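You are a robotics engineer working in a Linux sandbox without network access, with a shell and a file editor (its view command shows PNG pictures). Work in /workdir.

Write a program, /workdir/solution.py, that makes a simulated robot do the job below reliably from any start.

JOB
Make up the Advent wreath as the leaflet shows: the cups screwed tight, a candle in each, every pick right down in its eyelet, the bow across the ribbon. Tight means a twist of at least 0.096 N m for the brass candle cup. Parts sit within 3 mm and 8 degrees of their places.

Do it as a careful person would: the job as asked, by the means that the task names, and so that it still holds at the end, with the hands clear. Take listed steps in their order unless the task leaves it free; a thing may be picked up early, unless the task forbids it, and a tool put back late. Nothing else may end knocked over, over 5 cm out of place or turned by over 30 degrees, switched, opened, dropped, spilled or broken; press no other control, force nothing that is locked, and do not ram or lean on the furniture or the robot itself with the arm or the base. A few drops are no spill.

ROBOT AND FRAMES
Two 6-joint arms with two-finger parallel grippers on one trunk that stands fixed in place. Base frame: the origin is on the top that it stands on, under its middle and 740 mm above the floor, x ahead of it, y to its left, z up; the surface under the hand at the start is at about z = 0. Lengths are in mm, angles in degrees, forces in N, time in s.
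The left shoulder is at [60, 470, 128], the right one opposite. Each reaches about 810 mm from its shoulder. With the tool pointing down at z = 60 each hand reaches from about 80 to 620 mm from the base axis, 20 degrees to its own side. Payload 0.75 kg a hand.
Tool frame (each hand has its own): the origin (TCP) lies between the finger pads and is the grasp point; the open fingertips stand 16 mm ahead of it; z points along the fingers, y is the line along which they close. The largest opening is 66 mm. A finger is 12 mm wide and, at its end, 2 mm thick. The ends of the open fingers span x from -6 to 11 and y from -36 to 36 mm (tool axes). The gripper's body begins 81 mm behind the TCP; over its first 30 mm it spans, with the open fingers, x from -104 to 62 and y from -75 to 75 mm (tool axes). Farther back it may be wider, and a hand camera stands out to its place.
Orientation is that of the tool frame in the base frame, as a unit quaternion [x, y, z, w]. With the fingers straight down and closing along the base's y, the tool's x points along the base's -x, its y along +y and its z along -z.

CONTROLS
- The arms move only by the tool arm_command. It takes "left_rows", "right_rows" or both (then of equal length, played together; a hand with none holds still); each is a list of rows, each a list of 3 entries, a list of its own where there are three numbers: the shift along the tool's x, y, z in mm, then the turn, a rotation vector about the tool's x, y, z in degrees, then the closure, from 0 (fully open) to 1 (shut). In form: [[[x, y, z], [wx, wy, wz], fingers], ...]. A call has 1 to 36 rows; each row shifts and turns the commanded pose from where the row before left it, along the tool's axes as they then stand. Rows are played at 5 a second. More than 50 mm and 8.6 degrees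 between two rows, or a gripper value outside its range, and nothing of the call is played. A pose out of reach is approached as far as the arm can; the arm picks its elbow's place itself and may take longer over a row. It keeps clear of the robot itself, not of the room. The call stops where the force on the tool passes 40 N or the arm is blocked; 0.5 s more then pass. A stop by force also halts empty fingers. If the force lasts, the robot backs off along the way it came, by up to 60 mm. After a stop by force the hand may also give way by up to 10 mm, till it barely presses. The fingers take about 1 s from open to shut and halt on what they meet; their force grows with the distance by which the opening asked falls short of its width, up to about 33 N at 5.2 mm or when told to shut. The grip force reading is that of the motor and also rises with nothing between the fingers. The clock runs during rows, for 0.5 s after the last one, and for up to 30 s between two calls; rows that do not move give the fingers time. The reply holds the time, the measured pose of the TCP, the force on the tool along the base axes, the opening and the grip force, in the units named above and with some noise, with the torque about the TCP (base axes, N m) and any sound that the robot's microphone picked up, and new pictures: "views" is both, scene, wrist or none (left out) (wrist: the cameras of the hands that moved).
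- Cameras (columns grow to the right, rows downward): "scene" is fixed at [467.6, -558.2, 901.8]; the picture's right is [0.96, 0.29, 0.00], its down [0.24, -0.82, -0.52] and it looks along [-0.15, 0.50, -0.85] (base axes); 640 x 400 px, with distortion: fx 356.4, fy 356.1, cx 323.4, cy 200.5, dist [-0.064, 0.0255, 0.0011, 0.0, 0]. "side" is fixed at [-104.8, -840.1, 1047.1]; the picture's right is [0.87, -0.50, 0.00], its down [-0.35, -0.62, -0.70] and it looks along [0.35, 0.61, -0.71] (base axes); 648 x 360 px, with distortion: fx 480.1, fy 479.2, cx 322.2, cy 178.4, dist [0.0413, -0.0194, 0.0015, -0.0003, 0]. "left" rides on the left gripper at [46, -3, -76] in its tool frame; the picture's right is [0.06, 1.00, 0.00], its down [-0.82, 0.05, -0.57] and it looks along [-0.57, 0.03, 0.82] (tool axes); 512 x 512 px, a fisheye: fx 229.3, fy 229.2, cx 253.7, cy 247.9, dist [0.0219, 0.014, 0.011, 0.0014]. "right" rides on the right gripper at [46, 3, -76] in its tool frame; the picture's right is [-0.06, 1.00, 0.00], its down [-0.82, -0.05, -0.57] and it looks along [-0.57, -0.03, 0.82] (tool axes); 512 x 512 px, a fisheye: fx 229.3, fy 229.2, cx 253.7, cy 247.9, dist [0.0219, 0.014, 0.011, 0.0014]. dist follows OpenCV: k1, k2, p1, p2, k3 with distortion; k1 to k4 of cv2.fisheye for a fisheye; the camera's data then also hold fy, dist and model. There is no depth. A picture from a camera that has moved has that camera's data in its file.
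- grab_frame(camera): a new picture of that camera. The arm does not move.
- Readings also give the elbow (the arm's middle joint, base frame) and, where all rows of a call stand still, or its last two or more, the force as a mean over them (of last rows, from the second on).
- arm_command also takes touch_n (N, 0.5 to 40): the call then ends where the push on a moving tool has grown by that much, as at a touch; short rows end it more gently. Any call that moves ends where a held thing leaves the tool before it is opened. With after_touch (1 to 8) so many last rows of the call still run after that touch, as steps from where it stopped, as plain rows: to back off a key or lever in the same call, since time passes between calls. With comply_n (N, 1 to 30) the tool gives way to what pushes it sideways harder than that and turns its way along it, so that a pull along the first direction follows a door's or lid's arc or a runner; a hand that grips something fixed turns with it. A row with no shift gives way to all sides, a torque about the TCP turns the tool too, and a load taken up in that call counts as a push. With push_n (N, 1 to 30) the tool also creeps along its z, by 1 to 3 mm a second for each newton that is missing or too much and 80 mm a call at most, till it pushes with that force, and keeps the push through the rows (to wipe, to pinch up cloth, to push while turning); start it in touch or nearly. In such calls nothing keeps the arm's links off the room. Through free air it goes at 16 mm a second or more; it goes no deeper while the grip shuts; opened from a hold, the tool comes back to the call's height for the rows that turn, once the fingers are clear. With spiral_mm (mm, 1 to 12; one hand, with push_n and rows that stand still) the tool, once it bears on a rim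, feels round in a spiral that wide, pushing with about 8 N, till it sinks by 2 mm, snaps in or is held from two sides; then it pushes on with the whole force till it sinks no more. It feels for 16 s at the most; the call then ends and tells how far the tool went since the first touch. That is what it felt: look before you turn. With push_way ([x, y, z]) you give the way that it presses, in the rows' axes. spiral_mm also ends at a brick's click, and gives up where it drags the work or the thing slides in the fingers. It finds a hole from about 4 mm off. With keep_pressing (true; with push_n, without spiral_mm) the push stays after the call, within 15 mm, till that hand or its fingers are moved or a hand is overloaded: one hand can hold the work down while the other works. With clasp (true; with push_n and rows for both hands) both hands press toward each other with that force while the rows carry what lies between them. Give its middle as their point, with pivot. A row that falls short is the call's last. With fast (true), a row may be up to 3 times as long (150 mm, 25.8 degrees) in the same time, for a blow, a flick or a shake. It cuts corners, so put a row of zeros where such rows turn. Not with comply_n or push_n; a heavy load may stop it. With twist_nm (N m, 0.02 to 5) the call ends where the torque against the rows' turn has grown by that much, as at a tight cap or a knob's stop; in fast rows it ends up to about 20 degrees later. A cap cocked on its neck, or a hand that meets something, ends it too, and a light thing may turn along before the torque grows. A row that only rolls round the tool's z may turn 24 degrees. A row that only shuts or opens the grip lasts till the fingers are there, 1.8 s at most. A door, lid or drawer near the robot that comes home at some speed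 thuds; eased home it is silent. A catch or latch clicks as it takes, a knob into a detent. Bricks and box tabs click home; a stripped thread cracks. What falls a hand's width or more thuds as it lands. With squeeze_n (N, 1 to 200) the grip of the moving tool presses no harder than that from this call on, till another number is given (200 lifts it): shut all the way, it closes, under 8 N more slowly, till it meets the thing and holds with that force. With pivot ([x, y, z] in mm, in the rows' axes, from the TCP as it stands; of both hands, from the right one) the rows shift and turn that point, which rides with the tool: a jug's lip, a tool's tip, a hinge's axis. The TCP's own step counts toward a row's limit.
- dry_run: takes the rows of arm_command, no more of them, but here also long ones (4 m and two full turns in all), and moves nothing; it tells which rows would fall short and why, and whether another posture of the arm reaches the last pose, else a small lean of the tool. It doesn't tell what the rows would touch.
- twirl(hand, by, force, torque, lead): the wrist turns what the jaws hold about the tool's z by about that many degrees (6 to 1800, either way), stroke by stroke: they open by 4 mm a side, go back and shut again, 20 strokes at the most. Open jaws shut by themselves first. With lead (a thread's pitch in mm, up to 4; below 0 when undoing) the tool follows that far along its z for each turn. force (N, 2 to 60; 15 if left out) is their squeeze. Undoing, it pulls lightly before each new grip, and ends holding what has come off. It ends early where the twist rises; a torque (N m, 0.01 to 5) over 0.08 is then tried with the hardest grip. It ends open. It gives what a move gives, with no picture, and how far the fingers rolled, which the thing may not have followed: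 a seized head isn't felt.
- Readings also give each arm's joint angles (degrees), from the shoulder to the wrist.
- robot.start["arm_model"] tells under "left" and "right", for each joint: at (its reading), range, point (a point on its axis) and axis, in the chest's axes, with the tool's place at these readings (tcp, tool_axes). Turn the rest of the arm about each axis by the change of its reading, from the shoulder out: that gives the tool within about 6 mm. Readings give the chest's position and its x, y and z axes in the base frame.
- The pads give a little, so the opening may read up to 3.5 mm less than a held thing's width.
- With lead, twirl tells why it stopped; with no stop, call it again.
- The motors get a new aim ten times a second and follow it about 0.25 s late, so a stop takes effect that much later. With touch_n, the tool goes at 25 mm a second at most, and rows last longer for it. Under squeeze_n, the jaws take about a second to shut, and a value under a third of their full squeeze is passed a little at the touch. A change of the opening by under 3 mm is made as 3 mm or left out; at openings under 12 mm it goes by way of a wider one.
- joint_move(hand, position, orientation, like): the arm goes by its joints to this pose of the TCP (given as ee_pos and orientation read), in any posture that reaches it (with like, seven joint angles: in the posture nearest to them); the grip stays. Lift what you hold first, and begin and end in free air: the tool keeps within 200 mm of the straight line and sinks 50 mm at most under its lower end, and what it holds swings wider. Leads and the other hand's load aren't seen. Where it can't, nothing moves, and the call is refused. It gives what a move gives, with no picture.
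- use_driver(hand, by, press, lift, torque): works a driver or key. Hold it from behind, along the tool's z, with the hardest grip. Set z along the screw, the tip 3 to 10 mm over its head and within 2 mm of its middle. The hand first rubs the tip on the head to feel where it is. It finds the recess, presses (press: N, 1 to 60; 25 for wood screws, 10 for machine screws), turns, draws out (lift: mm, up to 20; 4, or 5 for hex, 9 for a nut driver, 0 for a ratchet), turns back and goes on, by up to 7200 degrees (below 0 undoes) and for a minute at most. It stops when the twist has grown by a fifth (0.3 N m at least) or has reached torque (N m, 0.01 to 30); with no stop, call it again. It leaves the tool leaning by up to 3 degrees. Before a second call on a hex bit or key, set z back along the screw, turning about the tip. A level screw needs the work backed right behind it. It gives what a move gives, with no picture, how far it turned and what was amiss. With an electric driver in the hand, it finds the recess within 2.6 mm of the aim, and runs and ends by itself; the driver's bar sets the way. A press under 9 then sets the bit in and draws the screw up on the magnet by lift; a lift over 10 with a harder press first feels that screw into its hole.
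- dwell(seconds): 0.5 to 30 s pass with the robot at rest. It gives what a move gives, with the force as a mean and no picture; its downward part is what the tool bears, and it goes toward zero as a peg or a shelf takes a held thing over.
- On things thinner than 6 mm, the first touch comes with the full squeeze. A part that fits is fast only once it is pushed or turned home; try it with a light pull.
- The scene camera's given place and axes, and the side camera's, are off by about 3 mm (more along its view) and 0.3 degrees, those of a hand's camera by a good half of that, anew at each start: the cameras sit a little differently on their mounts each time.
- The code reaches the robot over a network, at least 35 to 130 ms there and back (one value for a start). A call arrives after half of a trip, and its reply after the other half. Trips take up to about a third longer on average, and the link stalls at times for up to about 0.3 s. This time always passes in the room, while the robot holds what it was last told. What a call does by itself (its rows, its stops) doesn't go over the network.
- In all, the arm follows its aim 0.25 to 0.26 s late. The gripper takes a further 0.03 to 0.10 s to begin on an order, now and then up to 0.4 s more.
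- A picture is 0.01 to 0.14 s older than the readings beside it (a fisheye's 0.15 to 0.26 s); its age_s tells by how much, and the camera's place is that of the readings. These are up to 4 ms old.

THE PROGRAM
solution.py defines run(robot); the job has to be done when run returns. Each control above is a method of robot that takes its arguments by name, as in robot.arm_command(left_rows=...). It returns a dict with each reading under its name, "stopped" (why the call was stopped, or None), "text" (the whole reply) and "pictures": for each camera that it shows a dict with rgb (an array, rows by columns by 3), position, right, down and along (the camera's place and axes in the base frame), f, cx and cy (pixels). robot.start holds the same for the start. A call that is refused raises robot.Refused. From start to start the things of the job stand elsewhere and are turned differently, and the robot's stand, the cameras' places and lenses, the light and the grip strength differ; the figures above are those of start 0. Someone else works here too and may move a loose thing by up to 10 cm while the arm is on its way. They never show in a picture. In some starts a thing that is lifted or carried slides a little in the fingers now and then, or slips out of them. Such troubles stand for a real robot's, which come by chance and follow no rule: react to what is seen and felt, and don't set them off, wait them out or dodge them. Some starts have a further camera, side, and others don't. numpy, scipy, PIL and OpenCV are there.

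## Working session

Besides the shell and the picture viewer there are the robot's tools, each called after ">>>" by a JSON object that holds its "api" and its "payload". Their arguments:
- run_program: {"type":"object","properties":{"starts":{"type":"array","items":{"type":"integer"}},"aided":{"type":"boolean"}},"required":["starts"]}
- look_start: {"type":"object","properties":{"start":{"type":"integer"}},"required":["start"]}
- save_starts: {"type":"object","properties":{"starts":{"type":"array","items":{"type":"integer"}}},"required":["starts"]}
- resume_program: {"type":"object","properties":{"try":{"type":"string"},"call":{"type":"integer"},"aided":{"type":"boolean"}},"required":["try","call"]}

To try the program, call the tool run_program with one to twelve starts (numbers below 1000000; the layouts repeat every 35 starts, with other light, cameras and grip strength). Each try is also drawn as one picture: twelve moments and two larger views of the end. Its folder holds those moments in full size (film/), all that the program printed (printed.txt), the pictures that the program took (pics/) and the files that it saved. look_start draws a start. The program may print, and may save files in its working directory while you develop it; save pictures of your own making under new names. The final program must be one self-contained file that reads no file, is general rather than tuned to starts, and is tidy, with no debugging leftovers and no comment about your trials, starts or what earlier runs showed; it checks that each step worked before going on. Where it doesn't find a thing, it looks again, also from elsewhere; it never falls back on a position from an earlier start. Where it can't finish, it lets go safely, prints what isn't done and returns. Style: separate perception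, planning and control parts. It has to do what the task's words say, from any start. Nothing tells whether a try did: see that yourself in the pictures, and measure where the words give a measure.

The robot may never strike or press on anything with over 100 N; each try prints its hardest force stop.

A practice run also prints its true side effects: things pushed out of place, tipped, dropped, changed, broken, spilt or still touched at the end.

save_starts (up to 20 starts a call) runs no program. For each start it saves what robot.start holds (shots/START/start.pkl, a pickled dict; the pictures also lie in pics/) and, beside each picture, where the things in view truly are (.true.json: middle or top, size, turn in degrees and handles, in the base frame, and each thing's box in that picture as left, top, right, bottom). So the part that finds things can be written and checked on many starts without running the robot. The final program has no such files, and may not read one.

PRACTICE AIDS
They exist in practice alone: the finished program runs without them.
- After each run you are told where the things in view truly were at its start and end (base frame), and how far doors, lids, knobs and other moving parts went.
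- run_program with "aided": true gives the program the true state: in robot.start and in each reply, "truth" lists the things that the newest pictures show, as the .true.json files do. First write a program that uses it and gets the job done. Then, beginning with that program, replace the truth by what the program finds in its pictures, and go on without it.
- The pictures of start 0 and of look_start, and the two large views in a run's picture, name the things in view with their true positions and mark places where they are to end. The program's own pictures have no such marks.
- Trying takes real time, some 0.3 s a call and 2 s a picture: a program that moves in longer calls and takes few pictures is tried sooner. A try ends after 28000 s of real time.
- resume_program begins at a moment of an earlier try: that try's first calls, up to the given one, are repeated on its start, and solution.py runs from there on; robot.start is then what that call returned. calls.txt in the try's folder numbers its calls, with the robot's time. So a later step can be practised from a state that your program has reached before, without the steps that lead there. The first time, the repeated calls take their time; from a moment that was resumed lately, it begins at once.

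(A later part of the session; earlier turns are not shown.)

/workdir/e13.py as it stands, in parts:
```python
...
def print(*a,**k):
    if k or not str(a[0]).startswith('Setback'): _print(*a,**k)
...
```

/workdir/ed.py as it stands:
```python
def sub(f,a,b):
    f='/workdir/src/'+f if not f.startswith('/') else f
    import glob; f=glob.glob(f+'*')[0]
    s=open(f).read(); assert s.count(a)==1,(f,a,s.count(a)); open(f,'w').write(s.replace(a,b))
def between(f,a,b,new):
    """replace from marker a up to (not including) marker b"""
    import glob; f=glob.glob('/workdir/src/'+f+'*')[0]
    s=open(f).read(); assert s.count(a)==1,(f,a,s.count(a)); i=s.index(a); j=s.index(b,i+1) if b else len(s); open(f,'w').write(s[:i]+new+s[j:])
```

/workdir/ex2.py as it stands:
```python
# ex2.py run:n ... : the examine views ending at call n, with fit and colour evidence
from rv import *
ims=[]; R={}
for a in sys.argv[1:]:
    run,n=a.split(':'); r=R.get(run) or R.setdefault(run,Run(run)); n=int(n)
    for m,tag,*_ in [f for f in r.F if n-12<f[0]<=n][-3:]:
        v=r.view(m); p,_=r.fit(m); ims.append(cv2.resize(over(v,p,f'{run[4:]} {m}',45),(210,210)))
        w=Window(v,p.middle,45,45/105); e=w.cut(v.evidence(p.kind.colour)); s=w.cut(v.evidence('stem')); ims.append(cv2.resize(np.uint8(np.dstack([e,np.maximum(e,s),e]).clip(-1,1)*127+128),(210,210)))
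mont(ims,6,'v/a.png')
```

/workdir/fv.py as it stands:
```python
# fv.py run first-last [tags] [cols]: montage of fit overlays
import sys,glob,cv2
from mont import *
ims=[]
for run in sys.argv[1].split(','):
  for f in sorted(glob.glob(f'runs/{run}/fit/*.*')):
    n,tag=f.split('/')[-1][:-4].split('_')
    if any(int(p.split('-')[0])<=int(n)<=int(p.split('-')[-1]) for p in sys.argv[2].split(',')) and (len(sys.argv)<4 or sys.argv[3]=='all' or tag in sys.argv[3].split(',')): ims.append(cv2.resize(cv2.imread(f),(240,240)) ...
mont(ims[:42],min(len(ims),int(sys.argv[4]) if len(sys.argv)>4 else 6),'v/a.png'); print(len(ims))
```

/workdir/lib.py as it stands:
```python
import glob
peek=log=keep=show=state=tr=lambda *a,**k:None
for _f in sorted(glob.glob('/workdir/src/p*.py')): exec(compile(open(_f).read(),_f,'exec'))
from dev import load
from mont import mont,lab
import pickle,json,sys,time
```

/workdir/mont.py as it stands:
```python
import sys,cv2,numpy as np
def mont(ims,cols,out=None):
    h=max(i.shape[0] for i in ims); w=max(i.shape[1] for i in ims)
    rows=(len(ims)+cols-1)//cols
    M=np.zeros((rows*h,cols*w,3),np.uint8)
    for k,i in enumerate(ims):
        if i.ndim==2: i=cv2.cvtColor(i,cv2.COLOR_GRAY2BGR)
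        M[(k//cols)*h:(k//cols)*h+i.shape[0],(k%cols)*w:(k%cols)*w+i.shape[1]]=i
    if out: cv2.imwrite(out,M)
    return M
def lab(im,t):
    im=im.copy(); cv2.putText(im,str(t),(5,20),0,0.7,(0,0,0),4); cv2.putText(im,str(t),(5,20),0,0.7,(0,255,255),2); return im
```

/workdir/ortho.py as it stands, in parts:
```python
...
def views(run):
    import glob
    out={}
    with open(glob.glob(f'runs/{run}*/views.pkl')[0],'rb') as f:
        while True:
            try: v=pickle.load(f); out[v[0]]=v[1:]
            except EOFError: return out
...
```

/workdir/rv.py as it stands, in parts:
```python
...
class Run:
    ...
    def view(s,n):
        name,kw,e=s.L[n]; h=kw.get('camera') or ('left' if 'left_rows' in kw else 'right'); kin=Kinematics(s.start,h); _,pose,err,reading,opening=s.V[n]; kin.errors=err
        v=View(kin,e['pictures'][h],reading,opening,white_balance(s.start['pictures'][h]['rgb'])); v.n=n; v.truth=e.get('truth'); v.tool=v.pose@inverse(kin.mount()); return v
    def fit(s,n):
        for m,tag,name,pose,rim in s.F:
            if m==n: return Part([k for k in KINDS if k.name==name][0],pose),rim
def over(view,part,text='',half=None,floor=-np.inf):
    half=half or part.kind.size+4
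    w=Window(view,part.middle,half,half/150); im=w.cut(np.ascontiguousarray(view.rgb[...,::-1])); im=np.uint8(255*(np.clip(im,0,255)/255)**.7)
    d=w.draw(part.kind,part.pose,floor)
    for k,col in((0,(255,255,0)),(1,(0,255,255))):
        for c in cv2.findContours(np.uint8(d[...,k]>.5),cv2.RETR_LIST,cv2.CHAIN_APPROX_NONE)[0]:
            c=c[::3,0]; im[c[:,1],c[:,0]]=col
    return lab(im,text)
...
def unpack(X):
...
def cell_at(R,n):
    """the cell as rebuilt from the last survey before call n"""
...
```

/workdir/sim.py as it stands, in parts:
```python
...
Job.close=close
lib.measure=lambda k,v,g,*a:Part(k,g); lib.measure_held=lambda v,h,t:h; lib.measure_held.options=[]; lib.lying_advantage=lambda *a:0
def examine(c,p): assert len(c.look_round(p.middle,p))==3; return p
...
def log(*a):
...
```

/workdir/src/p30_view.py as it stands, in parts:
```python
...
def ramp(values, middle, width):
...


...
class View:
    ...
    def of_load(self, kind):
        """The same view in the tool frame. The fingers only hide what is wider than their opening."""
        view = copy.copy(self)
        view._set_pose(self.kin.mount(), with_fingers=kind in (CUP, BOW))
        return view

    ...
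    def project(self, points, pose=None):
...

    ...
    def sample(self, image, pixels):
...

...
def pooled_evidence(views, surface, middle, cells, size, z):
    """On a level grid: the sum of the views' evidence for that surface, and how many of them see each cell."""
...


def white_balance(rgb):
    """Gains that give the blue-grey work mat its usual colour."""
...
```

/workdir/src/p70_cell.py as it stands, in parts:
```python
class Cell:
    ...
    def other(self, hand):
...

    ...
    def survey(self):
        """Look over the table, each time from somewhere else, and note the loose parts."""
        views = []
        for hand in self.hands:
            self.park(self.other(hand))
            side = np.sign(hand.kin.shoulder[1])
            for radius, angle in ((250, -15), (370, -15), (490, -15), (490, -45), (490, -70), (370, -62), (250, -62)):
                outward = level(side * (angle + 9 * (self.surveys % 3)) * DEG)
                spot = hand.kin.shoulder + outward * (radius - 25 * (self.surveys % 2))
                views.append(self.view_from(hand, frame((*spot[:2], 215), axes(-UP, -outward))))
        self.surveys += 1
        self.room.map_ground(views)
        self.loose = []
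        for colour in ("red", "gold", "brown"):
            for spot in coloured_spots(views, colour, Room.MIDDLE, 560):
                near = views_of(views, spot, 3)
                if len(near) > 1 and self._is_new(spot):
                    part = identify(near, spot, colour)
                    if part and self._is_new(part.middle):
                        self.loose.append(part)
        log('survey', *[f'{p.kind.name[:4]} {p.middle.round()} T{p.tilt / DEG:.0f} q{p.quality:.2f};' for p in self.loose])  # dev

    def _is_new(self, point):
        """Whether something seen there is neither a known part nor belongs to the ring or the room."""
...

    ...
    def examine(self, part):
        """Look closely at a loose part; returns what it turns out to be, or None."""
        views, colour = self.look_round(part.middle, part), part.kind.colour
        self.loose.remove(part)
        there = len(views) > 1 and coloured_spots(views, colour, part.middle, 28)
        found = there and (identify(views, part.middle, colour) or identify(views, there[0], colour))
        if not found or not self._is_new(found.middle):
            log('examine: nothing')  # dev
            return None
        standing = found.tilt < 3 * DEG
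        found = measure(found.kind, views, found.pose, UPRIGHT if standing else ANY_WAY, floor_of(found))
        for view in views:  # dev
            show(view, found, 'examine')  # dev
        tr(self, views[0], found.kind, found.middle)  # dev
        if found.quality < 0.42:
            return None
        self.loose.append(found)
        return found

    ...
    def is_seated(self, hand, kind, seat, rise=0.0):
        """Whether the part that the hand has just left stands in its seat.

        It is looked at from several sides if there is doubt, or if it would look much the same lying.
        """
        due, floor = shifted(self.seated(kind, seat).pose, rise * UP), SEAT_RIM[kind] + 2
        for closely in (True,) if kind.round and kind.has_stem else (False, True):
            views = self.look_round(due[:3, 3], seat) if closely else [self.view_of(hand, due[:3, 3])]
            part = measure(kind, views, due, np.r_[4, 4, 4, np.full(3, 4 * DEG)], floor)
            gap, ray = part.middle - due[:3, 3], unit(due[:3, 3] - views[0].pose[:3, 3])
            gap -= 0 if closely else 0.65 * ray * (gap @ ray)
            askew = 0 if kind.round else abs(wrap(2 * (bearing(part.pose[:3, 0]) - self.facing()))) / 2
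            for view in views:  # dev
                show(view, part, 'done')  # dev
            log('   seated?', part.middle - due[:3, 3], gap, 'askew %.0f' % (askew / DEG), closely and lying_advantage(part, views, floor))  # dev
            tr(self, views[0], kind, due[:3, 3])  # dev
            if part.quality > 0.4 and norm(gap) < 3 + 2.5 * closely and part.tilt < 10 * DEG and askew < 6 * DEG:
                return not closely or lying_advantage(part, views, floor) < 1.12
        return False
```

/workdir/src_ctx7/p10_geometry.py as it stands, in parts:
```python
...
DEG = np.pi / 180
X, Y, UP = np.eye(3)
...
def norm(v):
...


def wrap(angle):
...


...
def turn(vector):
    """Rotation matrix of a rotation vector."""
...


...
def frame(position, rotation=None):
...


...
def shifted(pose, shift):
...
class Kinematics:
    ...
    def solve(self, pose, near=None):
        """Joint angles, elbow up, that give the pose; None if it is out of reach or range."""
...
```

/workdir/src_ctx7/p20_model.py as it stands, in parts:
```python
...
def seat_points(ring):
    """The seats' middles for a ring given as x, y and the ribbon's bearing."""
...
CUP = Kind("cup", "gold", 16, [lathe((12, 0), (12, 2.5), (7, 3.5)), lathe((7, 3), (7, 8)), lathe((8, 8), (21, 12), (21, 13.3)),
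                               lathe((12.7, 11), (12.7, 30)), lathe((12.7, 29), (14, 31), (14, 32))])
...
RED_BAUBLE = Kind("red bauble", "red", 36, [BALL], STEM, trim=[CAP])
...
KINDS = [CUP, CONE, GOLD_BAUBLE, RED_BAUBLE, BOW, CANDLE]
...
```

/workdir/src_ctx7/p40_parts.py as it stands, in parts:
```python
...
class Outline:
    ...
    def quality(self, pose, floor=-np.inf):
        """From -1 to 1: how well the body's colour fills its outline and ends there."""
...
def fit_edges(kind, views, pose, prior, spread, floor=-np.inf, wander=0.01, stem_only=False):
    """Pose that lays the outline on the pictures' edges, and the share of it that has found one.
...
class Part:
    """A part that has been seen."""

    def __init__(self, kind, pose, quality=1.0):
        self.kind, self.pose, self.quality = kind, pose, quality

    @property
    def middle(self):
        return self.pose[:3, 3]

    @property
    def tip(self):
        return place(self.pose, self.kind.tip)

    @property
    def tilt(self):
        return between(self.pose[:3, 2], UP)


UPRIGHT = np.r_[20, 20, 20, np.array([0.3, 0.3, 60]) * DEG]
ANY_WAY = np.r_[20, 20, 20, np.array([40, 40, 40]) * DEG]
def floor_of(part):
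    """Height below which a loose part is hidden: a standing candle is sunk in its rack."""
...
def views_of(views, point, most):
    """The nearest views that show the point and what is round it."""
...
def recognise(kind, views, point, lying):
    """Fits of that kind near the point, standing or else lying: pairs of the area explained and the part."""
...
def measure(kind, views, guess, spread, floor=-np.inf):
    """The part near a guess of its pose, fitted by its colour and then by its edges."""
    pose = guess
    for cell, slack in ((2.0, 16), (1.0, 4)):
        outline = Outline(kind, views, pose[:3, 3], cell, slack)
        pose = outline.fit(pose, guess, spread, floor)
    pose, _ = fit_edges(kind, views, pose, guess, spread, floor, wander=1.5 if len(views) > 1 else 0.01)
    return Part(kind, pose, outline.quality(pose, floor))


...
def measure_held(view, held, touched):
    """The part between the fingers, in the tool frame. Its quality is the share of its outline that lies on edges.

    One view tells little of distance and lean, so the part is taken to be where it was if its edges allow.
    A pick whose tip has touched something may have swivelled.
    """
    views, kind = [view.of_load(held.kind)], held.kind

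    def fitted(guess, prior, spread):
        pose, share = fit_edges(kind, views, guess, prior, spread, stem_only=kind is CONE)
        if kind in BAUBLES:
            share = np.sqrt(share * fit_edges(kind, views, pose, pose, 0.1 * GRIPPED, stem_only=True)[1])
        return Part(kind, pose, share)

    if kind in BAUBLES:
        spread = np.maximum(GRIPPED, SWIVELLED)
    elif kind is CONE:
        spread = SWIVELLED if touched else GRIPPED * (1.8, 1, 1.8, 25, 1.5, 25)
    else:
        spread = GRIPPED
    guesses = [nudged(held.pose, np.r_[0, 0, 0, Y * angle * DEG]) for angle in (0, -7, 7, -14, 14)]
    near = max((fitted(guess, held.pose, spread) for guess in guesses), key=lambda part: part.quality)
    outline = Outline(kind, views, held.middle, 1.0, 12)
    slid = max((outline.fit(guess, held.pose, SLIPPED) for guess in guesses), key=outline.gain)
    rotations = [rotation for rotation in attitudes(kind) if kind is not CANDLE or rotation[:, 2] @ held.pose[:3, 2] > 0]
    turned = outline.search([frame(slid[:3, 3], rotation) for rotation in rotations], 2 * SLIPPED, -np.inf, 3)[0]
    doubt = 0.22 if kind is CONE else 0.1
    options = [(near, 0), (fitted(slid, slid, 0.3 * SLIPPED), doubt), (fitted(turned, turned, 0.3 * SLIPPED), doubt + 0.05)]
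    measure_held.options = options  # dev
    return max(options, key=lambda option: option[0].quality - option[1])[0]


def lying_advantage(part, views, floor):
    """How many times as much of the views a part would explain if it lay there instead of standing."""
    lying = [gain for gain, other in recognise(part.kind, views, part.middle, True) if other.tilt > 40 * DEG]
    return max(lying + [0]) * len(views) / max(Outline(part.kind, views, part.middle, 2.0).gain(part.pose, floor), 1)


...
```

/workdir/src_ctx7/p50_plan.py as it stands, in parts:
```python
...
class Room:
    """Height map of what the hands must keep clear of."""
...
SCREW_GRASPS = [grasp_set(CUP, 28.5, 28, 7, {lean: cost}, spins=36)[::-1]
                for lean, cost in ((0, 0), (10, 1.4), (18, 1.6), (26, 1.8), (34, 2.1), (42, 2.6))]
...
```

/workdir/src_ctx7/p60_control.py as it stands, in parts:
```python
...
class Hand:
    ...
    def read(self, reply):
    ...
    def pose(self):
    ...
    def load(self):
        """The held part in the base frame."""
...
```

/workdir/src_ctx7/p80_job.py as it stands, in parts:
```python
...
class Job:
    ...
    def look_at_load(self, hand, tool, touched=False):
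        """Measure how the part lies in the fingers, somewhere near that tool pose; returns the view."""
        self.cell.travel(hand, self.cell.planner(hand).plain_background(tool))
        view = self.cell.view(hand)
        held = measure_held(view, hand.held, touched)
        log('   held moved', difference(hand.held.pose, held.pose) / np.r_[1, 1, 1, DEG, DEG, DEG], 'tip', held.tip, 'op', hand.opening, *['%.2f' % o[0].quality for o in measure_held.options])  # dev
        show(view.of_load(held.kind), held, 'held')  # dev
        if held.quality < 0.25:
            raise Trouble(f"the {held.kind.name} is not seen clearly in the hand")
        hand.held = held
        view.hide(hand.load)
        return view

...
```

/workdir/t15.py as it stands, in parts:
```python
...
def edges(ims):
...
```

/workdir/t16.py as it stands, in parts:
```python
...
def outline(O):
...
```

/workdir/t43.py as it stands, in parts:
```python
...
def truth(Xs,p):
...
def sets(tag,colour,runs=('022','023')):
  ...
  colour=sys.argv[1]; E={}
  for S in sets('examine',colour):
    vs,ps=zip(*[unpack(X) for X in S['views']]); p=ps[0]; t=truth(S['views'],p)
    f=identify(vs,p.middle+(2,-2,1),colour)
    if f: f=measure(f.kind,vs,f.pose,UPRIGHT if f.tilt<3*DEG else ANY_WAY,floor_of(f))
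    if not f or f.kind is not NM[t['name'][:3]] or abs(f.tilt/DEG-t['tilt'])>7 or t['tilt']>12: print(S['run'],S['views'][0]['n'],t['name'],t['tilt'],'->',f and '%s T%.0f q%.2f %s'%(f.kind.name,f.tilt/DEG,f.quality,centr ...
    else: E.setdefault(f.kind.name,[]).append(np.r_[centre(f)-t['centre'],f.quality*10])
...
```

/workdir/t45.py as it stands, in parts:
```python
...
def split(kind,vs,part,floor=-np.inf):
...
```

```bash
cd /workdir && cat > t47.py <<'E'
from rv import *
R=Run('024_start70'); c=cell_at(R,580); h=c.hands[1]; h.read(R.L[580][2]); print(h.q/DEG,h.kin.limits.T/DEG)
n=max(m for m,tag,*_ in R.F if tag=='cup' and m<=580); cup=R.fit(n)[0]; print(cup.middle,c.mounted)
for g in SCREW_GRASPS[3]:
    qs=[h.kin.solve(shifted(cup.pose@g.tool,l*UP)) for l in (0,14)]
    if qs[0] is not None: print(*[None if q is None else (q/DEG).round() for q in qs])
E
python t47.py; python fv.py 024_start102 404-431 | tail -1; python - <<'E'
from rv import *
R=Run('024_start102'); c=cell_at(R,431); ims=[]
for n in (417,419,421):
    v=R.view(n); im=np.uint8(v.rgb[...,::-1].clip(0,255)).copy()
    for p in v.project(seat_points(c.ring)): cv2.circle(im,np.int32(p),2,(255,0,255),-1)
    ims.append(im[60:400,60:450])
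mont(ims,3,'v/a.png')
E
grep ===== runs/024_start102/dev.txt | head -3
```

```text
[ 55.4  51.2  39.1 -17.3  84.6  71.8] [[-175. -104.    2. -175. -105. -175.]
 [ 175.   70.  178.  175.  126.  175.]]
[448.8 -15.8  63.6] [(<lib.Kind object at 0x7f4179e82ba0>, 0), (<lib.Kind object at 0x7f4179e82ba0>, 1)]
[ 41.  55.  32.  26.  89. -83.] [ 41.  56.  29.  26.  92. -81.]
[ 41.  49.  44.  25.  79. -76.] [ 41.  49.  42.  25.  82. -75.]
[ 42.  45.  53.  24.  72. -68.] [ 42.  44.  51.  24.  74. -67.]
[ 43.  41.  59.  22.  65. -58.] [ 43.  40.  57.  22.  67. -57.]
[ 44.  38.  64.  19.  59. -47.] [ 44.  38.  62.  19.  61. -47.]
[ 45.  36.  68.  15.  54. -35.] [ 45.  36.  66.  15.  56. -34.]
[ 47.  35.  70.   9.  50. -22.] [ 47.  34.  68.   9.  53. -21.]
[49. 34. 71.  3. 49. -7.] [49. 34. 70.  3. 51. -7.]
[50. 34. 71. -4. 49.  8.] [50. 34. 70. -4. 51.  8.]
[ 52.  35.  70. -10.  51.  23.] [ 52.  34.  68. -10.  53.  22.]
[ 54.  37.  67. -16.  54.  36.] [ 54.  36.  66. -15.  56.  36.]
[ 55.  39.  64. -20.  59.  49.] [ 55.  38.  62. -19.  61.  48.]
[ 56.  41.  59. -23.  65.  59.] [ 56.  41.  57. -22.  67.  58.]
[ 57.  45.  52. -24.  72.  69.] [ 57.  45.  50. -24.  74.  68.]
[ 58.  50.  43. -25.  80.  77.] [ 58.  49.  41. -25.  83.  76.]
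[ 58.  56.  31. -26.  90.  83.] [ 58.  57.  26. -26.  93.  82.]
3
58 110 ===== cup 0
224 404 ===== cup 1
395 672 ===== cup 2
```

View /workdir/v/a.png

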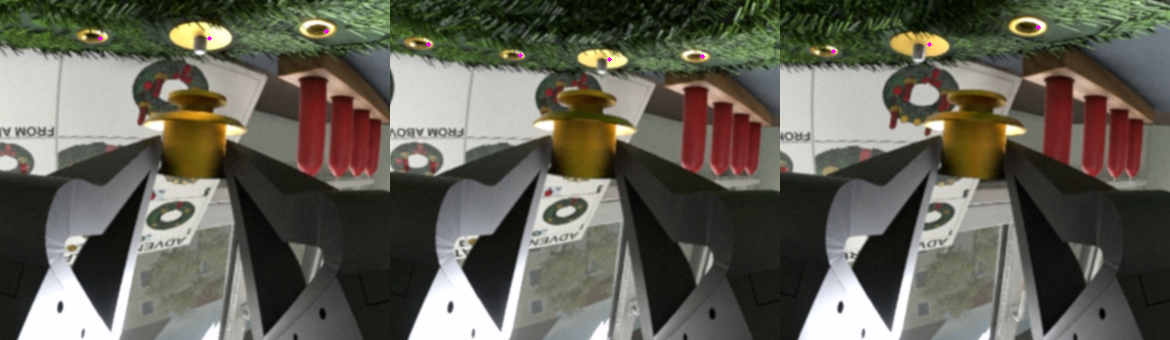

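```bash
cd /workdir && cat > pk6.py <<'E'
import sys,re,glob,numpy as np,pickle
num=lambda s:np.array([float(x) for x in re.findall(r'-?\d+\.?\d*',s)])
SEQ=[]
for d in sorted(sum([glob.glob('runs/%s_*/dev.txt'%p) for p in sys.argv[1:]],[])):
    L=open(d).read().split('\n')
    for i,l in enumerate(L):
        if '=====' in l: kind=l.split()[3]; seat=l.split()[-1]
        if ' grasp ' in l or 'handover' in l: SEQ.append(dict(run=d[5:-8],n=l.split()[0],kind=kind,seat=seat,hand=l.split()[3] if ' grasp ' in l else l.split()[4],p=[]))
        if ' poke ' in l:
            m=num(l.split('[')[1]); t=re.match(r'.*tilt (\d+) \[(.*?),',L[i+1])
            if t: SEQ[-1]['p'].append(np.r_[m,float(t[2]),float(t[1]),num(l.split('[')[3])[:3]])
pickle.dump(SEQ,open('/tmp/seq.pkl','wb'))
A=[];B=[];F=[]
for s in SEQ:
    p=np.array(s['p'])
    if s['kind'] in('cup','candle') or not len(p): continue
    m=p[(p[:,3]>39)]
    if p[-1,3]<32: F.append(np.r_[p[-1,:2],len(p)])
    if len(m)>2: A+=list(m[:,2:4]-m[:,2:4].mean(0))
    if p[-1,3]<32: B+=[(np.linalg.norm(x[:2]-p[-1,:2]),x[3],x[2]) for x in m]
A=np.array(A);B=np.array(B);F=np.array(F); print(len(A),np.corrcoef(A.T)[0,1],A.std(0),np.polyfit(A[:,1],A[:,0],1))
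for z in (40,41,42,43,44): b=B[B[:,1]==z]; print(z,len(b),b.mean(0).round(1),b.std(0).round(1))
print('entry',F.mean(0),F.std(0),'late',F[F[:,2]>1].mean(0),F[F[:,2]>1].std(0))
E
python pk6.py 023 024
```

```text
107 0.7049448609911713 [0.66153393 0.75589148] [ 6.16946950e-01 -4.40050175e-16]
40 8 [ 1.7 40.  -0.3] [0.5 0.  0.8]
41 27 [ 1.3 41.  -0.3] [0.6 0.  0.7]
42 46 [ 1.6 42.   0. ] [0.7 0.  0.9]
43 15 [ 2.1 43.   0.3] [0.9 0.  1.6]
44 7 [ 2.8 44.   0.5] [0.9 0.  1.4]
entry [ 0.52432432 -0.08648649  2.41891892] [0.68276283 0.6374197  2.38240599] late [0.77096774 0.20322581 4.38709677] [0.83519113 0.73418108 2.62343556]
```

```bash
cd /workdir && cat > t48.py <<'E'
from t43 import *
for i,S in enumerate(sets('examine','gold',('023','024'))):
    if S['views'][0]['kind']!='cup' or i%2!=int(sys.argv[1]): continue
    vs,ps=zip(*[unpack(X) for X in S['views']]); p=ps[0]; t=truth(S['views'],p); k=CUP
    st=max(recognise(k,vs,p.middle+2,False),key=lambda x:x[0],default=(0,None)); L=list(recognise(k,vs,p.middle+2,True)); ly=max([x for x in L if x[1].tilt>12*DEG],key=lambda x:x[0],default=None)
    if ly: print('T%d %s:%d st %.0f d %.0f T%.0f'%(t['tilt'],S['run'][9:],S['views'][0]['n'],st[0],ly[0]-st[0],ly[1].tilt/DEG))
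E
(python t48.py 0 > v/o1.txt & python t48.py 1 > v/o2.txt; wait); sort v/o1.txt v/o2.txt | paste - - - -; python ex2.py 024_start93:405
```

```text
T0 102:228 st 1017 d -27 T139	T0 102:490 st 1045 d -26 T134	T0 102:62 st 1075 d -35 T144	T0 102:651 st 1065 d -29 T146
T0 37:62 st 1127 d -8 T164	T0 41:119 st 1076 d -36 T136	T0 44:231 st 864 d -3 T138	T0 44:407 st 1067 d -37 T139
T0 44:62 st 967 d -12 T113	T0 53:62 st 1063 d -27 T135	T0 57:62 st 1028 d -16 T139	T0 58:227 st 1091 d -38 T148
T0 58:427 st 935 d -17 T124	T0 68:231 st 1047 d -19 T135	T0 68:62 st 1024 d -31 T62	T0 70:244 st 1029 d -13 T136
T0 70:410 st 998 d -23 T57	T0 70:62 st 1001 d -8 T135	T0 73:228 st 1018 d -20 T132	T0 73:393 st 1136 d -14 T151
T0 73:569 st 1039 d -24 T145	T0 73:62 st 1144 d -11 T17	T0 75:228 st 965 d -12 T114	T0 75:426 st 1076 d -33 T149
T0 75:62 st 1057 d -23 T137	T0 79:231 st 930 d -16 T59	T0 79:395 st 1157 d -8 T15	T0 79:62 st 1076 d -32 T137
T0 79:748 st 978 d -24 T112	T0 84:236 st 1052 d -24 T59	T0 84:399 st 1095 d -38 T146	T0 84:564 st 1016 d -35 T110
T0 84:62 st 1088 d -40 T143	T0 91:227 st 987 d -40 T139	T0 91:404 st 1040 d -33 T61	T0 91:62 st 985 d -27 T133
T0 92:231 st 992 d -33 T138	T0 92:403 st 1167 d -11 T142	T0 92:565 st 1042 d -50 T147	T0 92:62 st 1057 d -2 T15
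T0 93:228 st 1068 d -34 T148	T0 93:62 st 908 d -2 T14	T0 93:649 st 1159 d -18 T153	T0 94:421 st 1007 d -36 T133
T0 94:585 st 995 d -36 T114	T0 94:62 st 1086 d -38 T148	T108 102:399 st 601 d 141 T108	T32 58:62 st 983 d 61 T33
T32 93:401 st 1135 d 8 T31	T33 93:456 st 870 d 79 T34	T34 94:225 st 844 d 105 T39	T54 70:707 st 806 d 105 T57
T55 91:640 st 928 d 82 T58	T7 75:593 st 891 d -33 T144		
```

View /workdir/v/a.png

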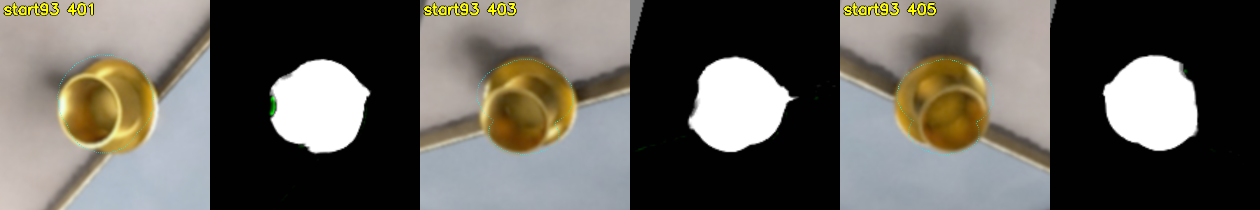

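```bash
cd /workdir && cat > t48.py <<'E'
from t43 import *
def share(p,vs,spread):
    m=measure(p.kind,vs,p.pose,spread); return fit_edges(p.kind,vs,m.pose,p.pose,spread,wander=1.5)[1],m
for i,S in enumerate(sets('examine','gold',('023','024'))):
    if S['views'][0]['kind']!='cup' or i%2!=int(sys.argv[1]): continue
    vs,ps=zip(*[unpack(X) for X in S['views']]); p=ps[0]; t=truth(S['views'],p); k=CUP
    st=max(recognise(k,vs,p.middle+2,False),key=lambda x:x[0],default=(0,None)); L=list(recognise(k,vs,p.middle+2,True)); ly=max([x for x in L if x[1].tilt>12*DEG],key=lambda x:x[0],default=None)
    if ly and st[1]:
        a,_=share(st[1],vs,UPRIGHT); b,m=share(ly[1],vs,ANY_WAY)
        print('T%d d%.0f e%.0f %+.0f T%.0f'%(t['tilt'],ly[0]-st[0],a*100,(b-a)*100,m.tilt/DEG))
E
(python t48.py 0 > v/o1.txt & python t48.py 1 > v/o2.txt; wait); sort v/o1.txt v/o2.txt | paste - - - - - -
```

```text
T0 d-11 e47 -1 T9	T0 d-11 e55 -13 T138	T0 d-12 e44 -15 T104	T0 d-12 e49 -18 T105	T0 d-13 e53 -22 T142	T0 d-14 e49 -15 T151
T0 d-16 e47 -15 T53	T0 d-16 e48 -15 T137	T0 d-17 e44 -17 T122	T0 d-18 e52 -14 T156	T0 d-19 e44 -14 T140	T0 d-2 e40 +3 T4
T0 d-2 e50 -4 T6	T0 d-20 e50 -16 T138	T0 d-23 e47 -13 T54	T0 d-23 e49 -18 T139	T0 d-24 e48 -12 T61	T0 d-24 e49 -17 T103
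T0 d-24 e51 -18 T141	T0 d-26 e48 -19 T136	T0 d-27 e46 -11 T141	T0 d-27 e49 -16 T137	T0 d-27 e53 -23 T141	T0 d-29 e49 -20 T149
T0 d-3 e42 -13 T135	T0 d-31 e43 -10 T58	T0 d-32 e48 -15 T141	T0 d-33 e49 -20 T158	T0 d-33 e50 -16 T139	T0 d-33 e52 -17 T60
T0 d-34 e48 -13 T153	T0 d-35 e48 -16 T138	T0 d-35 e49 -18 T103	T0 d-36 e48 -14 T139	T0 d-36 e49 -15 T141	T0 d-36 e49 -21 T104
T0 d-37 e43 -11 T141	T0 d-38 e50 -15 T146	T0 d-38 e50 -16 T149	T0 d-38 e52 -20 T156	T0 d-40 e49 -19 T142	T0 d-40 e51 -20 T141
T0 d-50 e47 -17 T139	T0 d-8 e43 -14 T136	T0 d-8 e50 +1 T4	T0 d-8 e54 -10 T150	T108 d141 e20 +28 T109	T32 d61 e28 +23 T32
T32 d8 e29 +23 T32	T33 d79 e32 +15 T35	T34 d105 e24 +25 T36	T54 d105 e21 +18 T55	T55 d82 e31 +19 T55	T7 d-33 e39 -11 T143
```

```bash
cd /workdir && python - <<'E'
from ed import *
sub('p40','''    """A part that has been seen."""

    def __init__(self, kind, pose, quality=1.0):
        self.kind, self.pose, self.quality = kind, pose, quality
''','''    """A part that has been seen, with how well its colour fits and the share of its outline that lies on edges."""

    def __init__(self, kind, pose, quality=1.0, on_edges=1.0):
        self.kind, self.pose, self.quality, self.on_edges = kind, pose, quality, on_edges
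''')
sub('p40',"""    pose, _ = fit_edges(kind, views, pose, guess, spread, floor, wander=1.5 if len(views) > 1 else 0.01)
    return Part(kind, pose, outline.quality(pose, floor))""","""    pose, share = fit_edges(kind, views, pose, guess, spread, floor, wander=1.5 if len(views) > 1 else 0.01)
    return Part(kind, pose, outline.quality(pose, floor), share)""")
sub('p40',"in the tool frame. Its quality is the share of its outline that lies on edges.","in the tool frame.")
sub('p40',"return Part(kind, pose, share)","return Part(kind, pose, on_edges=share)")
sub('p40',"key=lambda part: part.quality)","key=lambda part: part.on_edges)")
sub('p40',"option[0].quality - option[1]","option[0].on_edges - option[1]")
sub('p80',"o[0].quality for o","o[0].on_edges for o")
sub('p80',"held.quality < 0.25","held.on_edges < 0.25")
between('p40',"def lying_advantage",None,'''def looks_fallen(part, views):
    """Whether the part would explain clearly more of the views if it lay there instead of standing."""
    standing = [gain for gain, _ in recognise(part.kind, views, part.middle, False)]
    lying = [gain for gain, other in recognise(part.kind, views, part.middle, True) if other.tilt > 40 * DEG]
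    log('   lying', max(lying + [0]), max(standing + [0]))  # dev
    return max(lying + [0]) > 1.1 * max(standing + [0]) + 10


def candidates(views, point, colour):
    """Fits of the kinds of that colour near the point, as pairs of merit and part, the likeliest first."""
    found = []
    for kind, lying in itertools.product([kind for kind in KINDS if kind.colour == colour], (False, True)):
        for gain, part in recognise(kind, views, point, lying):
            if part.quality > 0.45:
                found.append((0.97 * gain - 15 if lying and kind.round else gain - 5 * lying, part))
    return sorted(found, key=lambda option: -option[0])


def identify(views, point, colour):
    """The part of that colour near the point as close views show it, or None.

    A cup or a candle fills much the same outline in several attitudes; its edges decide between them.
    """
    found, rivals = candidates(views, point, colour), []
    for merit, part in found:
        close = part.kind is found[0][1].kind and not part.kind.has_stem and merit > 0.88 * found[0][0]
        if not rivals or close and all(between(part.pose[:3, 2], rival.pose[:3, 2]) > 15 * DEG for rival in rivals):
            rivals.append(measure(part.kind, views, part.pose, UPRIGHT if part.tilt < 3 * DEG else ANY_WAY, floor_of(part)))
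    return max(rivals, key=lambda part: part.on_edges - 0.04 * (part.tilt > 3 * DEG), default=None)
''')
sub('p70',"""                    part = identify(near, spot, colour)
                    if part and self._is_new(part.middle):
                        self.loose.append(part)
""","""                    self.loose += [part for _, part in candidates(near, spot, colour)[:1] if self._is_new(part.middle)]
""")
sub('p70',"""        standing = found.tilt < 3 * DEG
        found = measure(found.kind, views, found.pose, UPRIGHT if standing else ANY_WAY, floor_of(found))
""","")
sub('p70',"if not found or not self._is_new(found.middle):","if not found or found.quality < 0.42 or not self._is_new(found.middle):")
sub('p70',"""        if found.quality < 0.42:
            return None
""","")
sub('p70',", closely and lying_advantage(part, views, floor))",", closely)")
sub('p70',"return not closely or lying_advantage(part, views, floor) < 1.12","return not (closely and looks_fallen(part, views))")
sub('/workdir/sim.py',"lib.lying_advantage","lib.looks_fallen")
sub('/workdir/t43.py',"    if f: f=measure(f.kind,vs,f.pose,UPRIGHT if f.tilt<3*DEG else ANY_WAY,floor_of(f))\n","")
sub('/workdir/t43.py',"sets('examine',colour):","sets('examine',colour,sys.argv[2].split(',')):")
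sub('/workdir/t43.py'," or t['tilt']>12: print",": print")
E
(python t43.py gold 022,024 > v/o1.txt & python t43.py red 024 > v/o2.txt; wait); cat v/o1.txt v/o2.txt | head -40
python - <<'E'
from rv import *
for run,n in (('024_start93',1430),('024_start79',1163),('024_start102',100),('024_start73',100)):
    R=Run(run); c=cell_at(R,n); Rm=turn(UP*wrap(4*c.ring[2])/4); s=''
    for off in ((-118,-252),(-25,-225),(62,-230),(-90,-330)):
        p=np.r_[c.ring[:2],32]+Rm@np.r_[off,0]
        for v in views_of(c.views,p,2):
            x=v.sample(v.rgb,v.project(p[None])[None])[0,0]; l=np.log(x+8); s+=' (%.0f %.2f %.2f)'%(x[1],l[0]-l[1],l[1]-l[2])
    print(s)
E
```

```text
022_start2 387 brass candle cup 0 -> cup T140 q0.61 [1.4 2.5 1.9]
cup 105 [ 2.5 -1.  -1.1  8.7] [4.3 2.5 1.6 0.5] 6.185726451305838
gold bauble 66 [ 0.2 -0.5 -0.4  8.5] [2.7 2.6 0.9 0.2] 7.8494115016242185
024_start84 1135 brass none 0 -> bow T180 q0.89 [ 104.4 -264.9   19. ]
red bauble 25 [ 0.9  1.4 -1.5  8.6] [2.8 5.5 1.  0.4] 7.394746659191672
bow 22 [-0.9  0.3  1.4  8.5] [1.3 2.3 1.6 0.4] 7.6517113048967245
candle 36 [ 3.2 -1.6 -1.8  8.8] [3.3 3.6 0.7 0.4] 7.755672730745862
 (191 0.09 0.25) (193 0.15 0.29) (254 -0.02 0.21) (254 -0.02 0.07) (239 0.03 0.34) (250 -0.01 0.31) (188 -0.06 -0.07) (172 -0.08 -0.07)
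 (182 0.12 0.22) (192 0.11 0.22) (91 0.27 0.34) (130 0.24 0.28) (74 -0.01 -0.03) (60 0.33 0.45) (131 -0.06 -0.08) (158 -0.07 -0.07)
 (141 0.17 0.29) (116 0.22 0.37) (140 0.25 0.39) (161 0.23 0.35) (148 0.25 0.39) (140 0.27 0.43) (122 -0.09 -0.08) (137 -0.08 -0.07)
 (30 0.56 0.74) (70 0.31 0.44) (145 0.24 0.38) (186 0.22 0.35) (156 0.25 0.38) (169 0.24 0.37) (140 -0.07 -0.07) (126 -0.06 -0.07)
```

```bash
cd /workdir && python - <<'E'
import json,glob,numpy as np
for s in range(35):
    A={}
    for f in glob.glob(f'shots/{s}/pics/*.true.json'):
        for t in json.load(open(f))['things']: A[(t['name'],tuple(t['centre']))]=t
    r=[t for t in A.values() if t['name']=='fir ring'][0]; c=[t for t in A.values() if t['name']=='advent candle']; a=np.radians(c[0]['yaw']+90); m=np.mean([t['centre'] for t in c],0)
    R=np.array([[np.cos(a),np.sin(a)],[-np.sin(a),np.cos(a)]]); d=R@(np.array(r['centre'])-m)[:2]
    odd=['%s T%d %s'%(t['name'][:3],t['tilt'],(R@(np.array(t['centre'])-m)[:2]-(-84,-270)).round().astype(int)) for t in A.values() if 'bauble' in t['name'] and t['foot_top_z'][0]<13.5 or 'cone' in t['name'] and t['tilt']>2]
    print(s,r['centre'][:2],(d-(-84,-270)).round().astype(int),'%.0f'%((r['yaw']-c[0]['yaw']+45)%90-45),*odd)
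E
```

```text
0 [376.0, -64.0] [3 0] 0 red T0 [  94 -202]
1 [359.0, -42.0] [-11 -30] 1 gol T0 [ 103 -353]
2 [364.0, -86.0] [-12  -4] -5 gol T70 [ 217 -347]
3 [350.0, -16.0] [ 2 -1] 0
4 [353.0, 18.0] [2 0] 0 gol T0 [ -48 -181] red T4 [ -45 -272]
5 [382.0, 22.0] [2 0] 0
6 [382.0, -31.0] [-1  0] 0
7 [382.0, -82.0] [1 1] 0 gol T3 [  85 -336]
8 [342.0, -2.0] [ 3 -1] 0 gol T7 [ -44 -185] pin T68 [  25 -345]
9 [380.0, -51.0] [ 4 -1] 0 red T7 [  89 -212]
10 [378.0, 12.0] [1 0] 0 gol T0 [  27 -361]
11 [388.0, -43.0] [0 0] 0 gol T5 [  84 -327]
12 [390.0, -69.0] [1 0] 0 red T0 [  65 -164] gol T0 [  87 -362]
13 [373.0, 0.0] [0 0] 0
14 [351.0, -7.0] [ -3 -24] 2 red T0 [ 100 -217] gol T0 [  55 -374]
15 [290.0, 33.0] [-64  18] -4 gol T0 [  41 -346]
16 [366.0, -20.0] [3 0] 0 gol T0 [  51 -383] gol T0 [ -45 -202] red T0 [ -63 -300]
17 [316.0, -10.0] [4 0] 0 gol T0 [  75 -374] gol T0 [ -48 -169]
18 [360.0, -60.0] [-1  1] 0 red T0 [  90 -191] pin T88 [ 185 -310] gol T0 [  28 -368]
19 [364.0, 20.0] [ 4 -1] 0 red T0 [ 100 -199]
20 [385.0, -64.0] [ 2 -1] 0
21 [367.0, 5.0] [2 0] 0 gol T0 [  43 -345]
22 [362.0, -1.0] [1 0] 0 gol T0 [  40 -373] red T0 [ -62 -241]
23 [364.0, -42.0] [1 0] 0 red T5 [  77 -169] gol T0 [  89 -350]
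24 [344.0, -10.0] [1 0] 0 red T7 [  86 -197] gol T4 [  47 -370]
25 [390.0, -27.0] [1 0] 0 gol T7 [  65 -371]
26 [364.0, -32.0] [ 2 -1] 0 red T5 [ -45 -267]
27 [285.0, -16.0] [-25   9] -8 gol T0 [  86 -341] gol T0 [ -52 -182]
28 [329.0, -55.0] [1 0] 0 gol T0 [  29 -352]
29 [379.0, -28.0] [0 0] 0 gol T0 [  23 -354]
30 [370.0, -59.0] [1 0] 0 gol T0 [  61 -375] gol T0 [ -71 -175]
31 [377.0, -19.0] [0 0] 0 gol T0 [  84 -377] gol T0 [ -56 -171]
32 [348.0, -25.0] [0 0] 0 gol T4 [  82 -368]
33 [278.0, 0.0] [-72 -12] -2 gol T0 [  21 -363]
34 [369.0, -59.0] [0 0] 0 red T0 [  87 -212]
```

```bash
cd /workdir && python - <<'E'
from ed import *
between('p30','        if surface == "table":','        if surface == "stem":','''        if surface == "wood":
            lit = np.minimum(ramp(yellowness, 0.17, 0.03), ramp(warmth, 0.03, 0.03))
            glaring = np.minimum(ramp(yellowness, 0.02, 0.02), ramp(self.rgb[..., 1], 220, 10))
            wood = np.minimum(np.maximum(lit, glaring), ramp(-yellowness, -0.6, 0.05))
            return np.maximum(wood, np.minimum(ramp(warmth, 0.2, 0.03), 0))
''')
E
cat > t49.py <<'E'
from rv import *
import os
def surveys():
    if not os.path.exists('cache/surv.pkl'):
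        out=[]
        for d in sorted(glob.glob('runs/02[24]_*')):
            R=Run(d[5:]); m=int([l for l in open(d+'/dev.txt') if ' survey ' in l][0].split()[0]); X=[]
            for n in sorted(k for k in R.V if k<=m)[-14:]:
                name,kw,e=R.L[n]; v=R.view(n); h='left' if 'left_rows' in kw else 'right'; k=dict(v.kin.__dict__); k['lens']=dict(v.kin.lens.__dict__)
                X.append(dict(kin=k,pic=e['pictures'][h],reading=v.reading,opening=v.opening,bal=white_balance(R.start['pictures'][h]['rgb']),kind='cup',pose=np.eye(4)))
            out.append((d[5:],R.start['truth'],X))
        pickle.dump(out,open('cache/surv.pkl','wb'))
    for run,T,X in pickle.load(open('cache/surv.pkl','rb')):
        c=[t for t in T if t['name']=='advent candle']; a=np.radians(c[0]['yaw']+90); nominal=np.r_[(np.mean([t['centre'] for t in c],0)+turn(UP*a)@(-83,-270,0))[:2],a]
        r=[t for t in T if t['name']=='fir ring'][0]
        yield run,nominal,np.r_[r['centre'][:2],(r['yaw']-90)*DEG],[unpack(x)[0] for x in X]
if __name__=='__main__':
  for run,nom,ring,vs in surveys():
    e,s=pooled_evidence(vs,'mat',Room.MIDDLE,240,3.,12); m=cv2.morphologyEx(np.uint8((e>.1*s)&(s>1.5)),cv2.MORPH_OPEN,np.ones((5,5)))
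    rm=Room(ring,[]); m[rm.fixed>40]=0
    n,lab_,st,_=cv2.connectedComponentsWithStats(m); big=np.isin(lab_,1+np.flatnonzero(st[1:,4]>1500)); b=cv2.boxPoints(cv2.minAreaRect(np.float32(np.column_stack([rm.x[big],rm.y[big]]))))
    b=(b-nom[:2])@turn(UP*nom[2])[:2,:2]; print(run,*sorted(b.round().tolist(),key=lambda p:(p[0]>0,p[1])),np.sort(st[1:,4])[::-1][:4])
E
python t49.py; python - <<'E'
from rv import *
R=Run('024_start94'); c=cell_at(R,1320); print([t for t in c.views[9].truth if 'red' in t['name']]); p=np.array([494,-211,25.])
mont([over(v,Part(RED_BAUBLE,frame(p,np.eye(3))),'',70) for v in views_of(c.views,p,4)],4,'v/a.png')
E
```

```text
022_start0 [-179.0, -401.0] [-171.0, 394.0] [136.0, -404.0] [144.0, 391.0] [11010  2053   988   260]
022_start1 [-167.0, -399.0] [-167.0, 390.0] [145.0, -399.0] [145.0, 390.0] [11541  1002   930   832]
022_start12 [-180.0, -398.0] [-182.0, 394.0] [56.0, -397.0] [54.0, 395.0] [11389  1005   865   510]
022_start14 [-180.0, -398.0] [-179.0, 395.0] [134.0, -398.0] [135.0, 395.0] [11801  1010   981   574]
022_start16 [-180.0, -395.0] [-184.0, 395.0] [56.0, -394.0] [52.0, 396.0] [11722  1092   974   242]
022_start2 [-174.0, -396.0] [-180.0, 396.0] [140.0, -393.0] [133.0, 399.0] [10867  2195  1024   475]
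022_start23 [-183.0, -399.0] [-171.0, 393.0] [52.0, -402.0] [64.0, 389.0] [11240  1115   990   423]
022_start3 [-185.0, -398.0] [-171.0, 393.0] [130.0, -404.0] [144.0, 388.0] [12900  1010   323   154]
022_start7 [-174.0, -398.0] [-180.0, 396.0] [139.0, -395.0] [133.0, 398.0] [10971  1644   997   240]
022_start8 [-176.0, -401.0] [-177.0, 393.0] [59.0, -401.0] [58.0, 394.0] [11620  1217  1018   975]
024_start102 [-186.0, -395.0] [-172.0, 398.0] [47.0, -399.0] [61.0, 394.0] [12343  1079   980   255]
024_start70 [-178.0, -402.0] [-171.0, 393.0] [138.0, -405.0] [145.0, 390.0] [11404  2040  1014   305]
024_start73 [-185.0, -395.0] [-171.0, 393.0] [130.0, -401.0] [144.0, 388.0] [12743   994   317   127]
024_start75 [-180.0, -397.0] [-176.0, 396.0] [56.0, -398.0] [59.0, 395.0] [11222  1071  1044   953]
024_start79 [-170.0, -397.0] [-189.0, 392.0] [145.0, -389.0] [127.0, 400.0] [10828  1751   987   226]
024_start84 [-180.0, -398.0] [-178.0, 396.0] [133.0, -399.0] [136.0, 395.0] [11514  1004   957   535]
024_start91 [-174.0, -397.0] [-179.0, 397.0] [140.0, -394.0] [135.0, 399.0] [13744   977   249    25]
024_start92 [-177.0, -398.0] [-175.0, 398.0] [60.0, -399.0] [61.0, 398.0] [12611  1278   998   298]
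024_start93 [-183.0, -401.0] [-171.0, 394.0] [53.0, -404.0] [65.0, 390.0] [11454  1142   999   455]
024_start94 [-179.0, -396.0] [-183.0, 398.0] [135.0, -394.0] [131.0, 400.0] [13629  1013   250    84]
[{'name': 'red bauble pick', 'centre': [494.0, -211.0, 32.0], 'size': [30.0, 30.0, 51.0], 'yaw': 138.0, 'tilt': 150, 'foot_top_z': [0.0, 65.0]}, {'name': 'red bauble pick', 'centre': [313.0, -99.0, 52.0], 'size': [30.0, 30.0, 51.0], 'yaw': -61.0, 'tilt': 0, 'foot_top_z': [26.0, 77.0]}]
```

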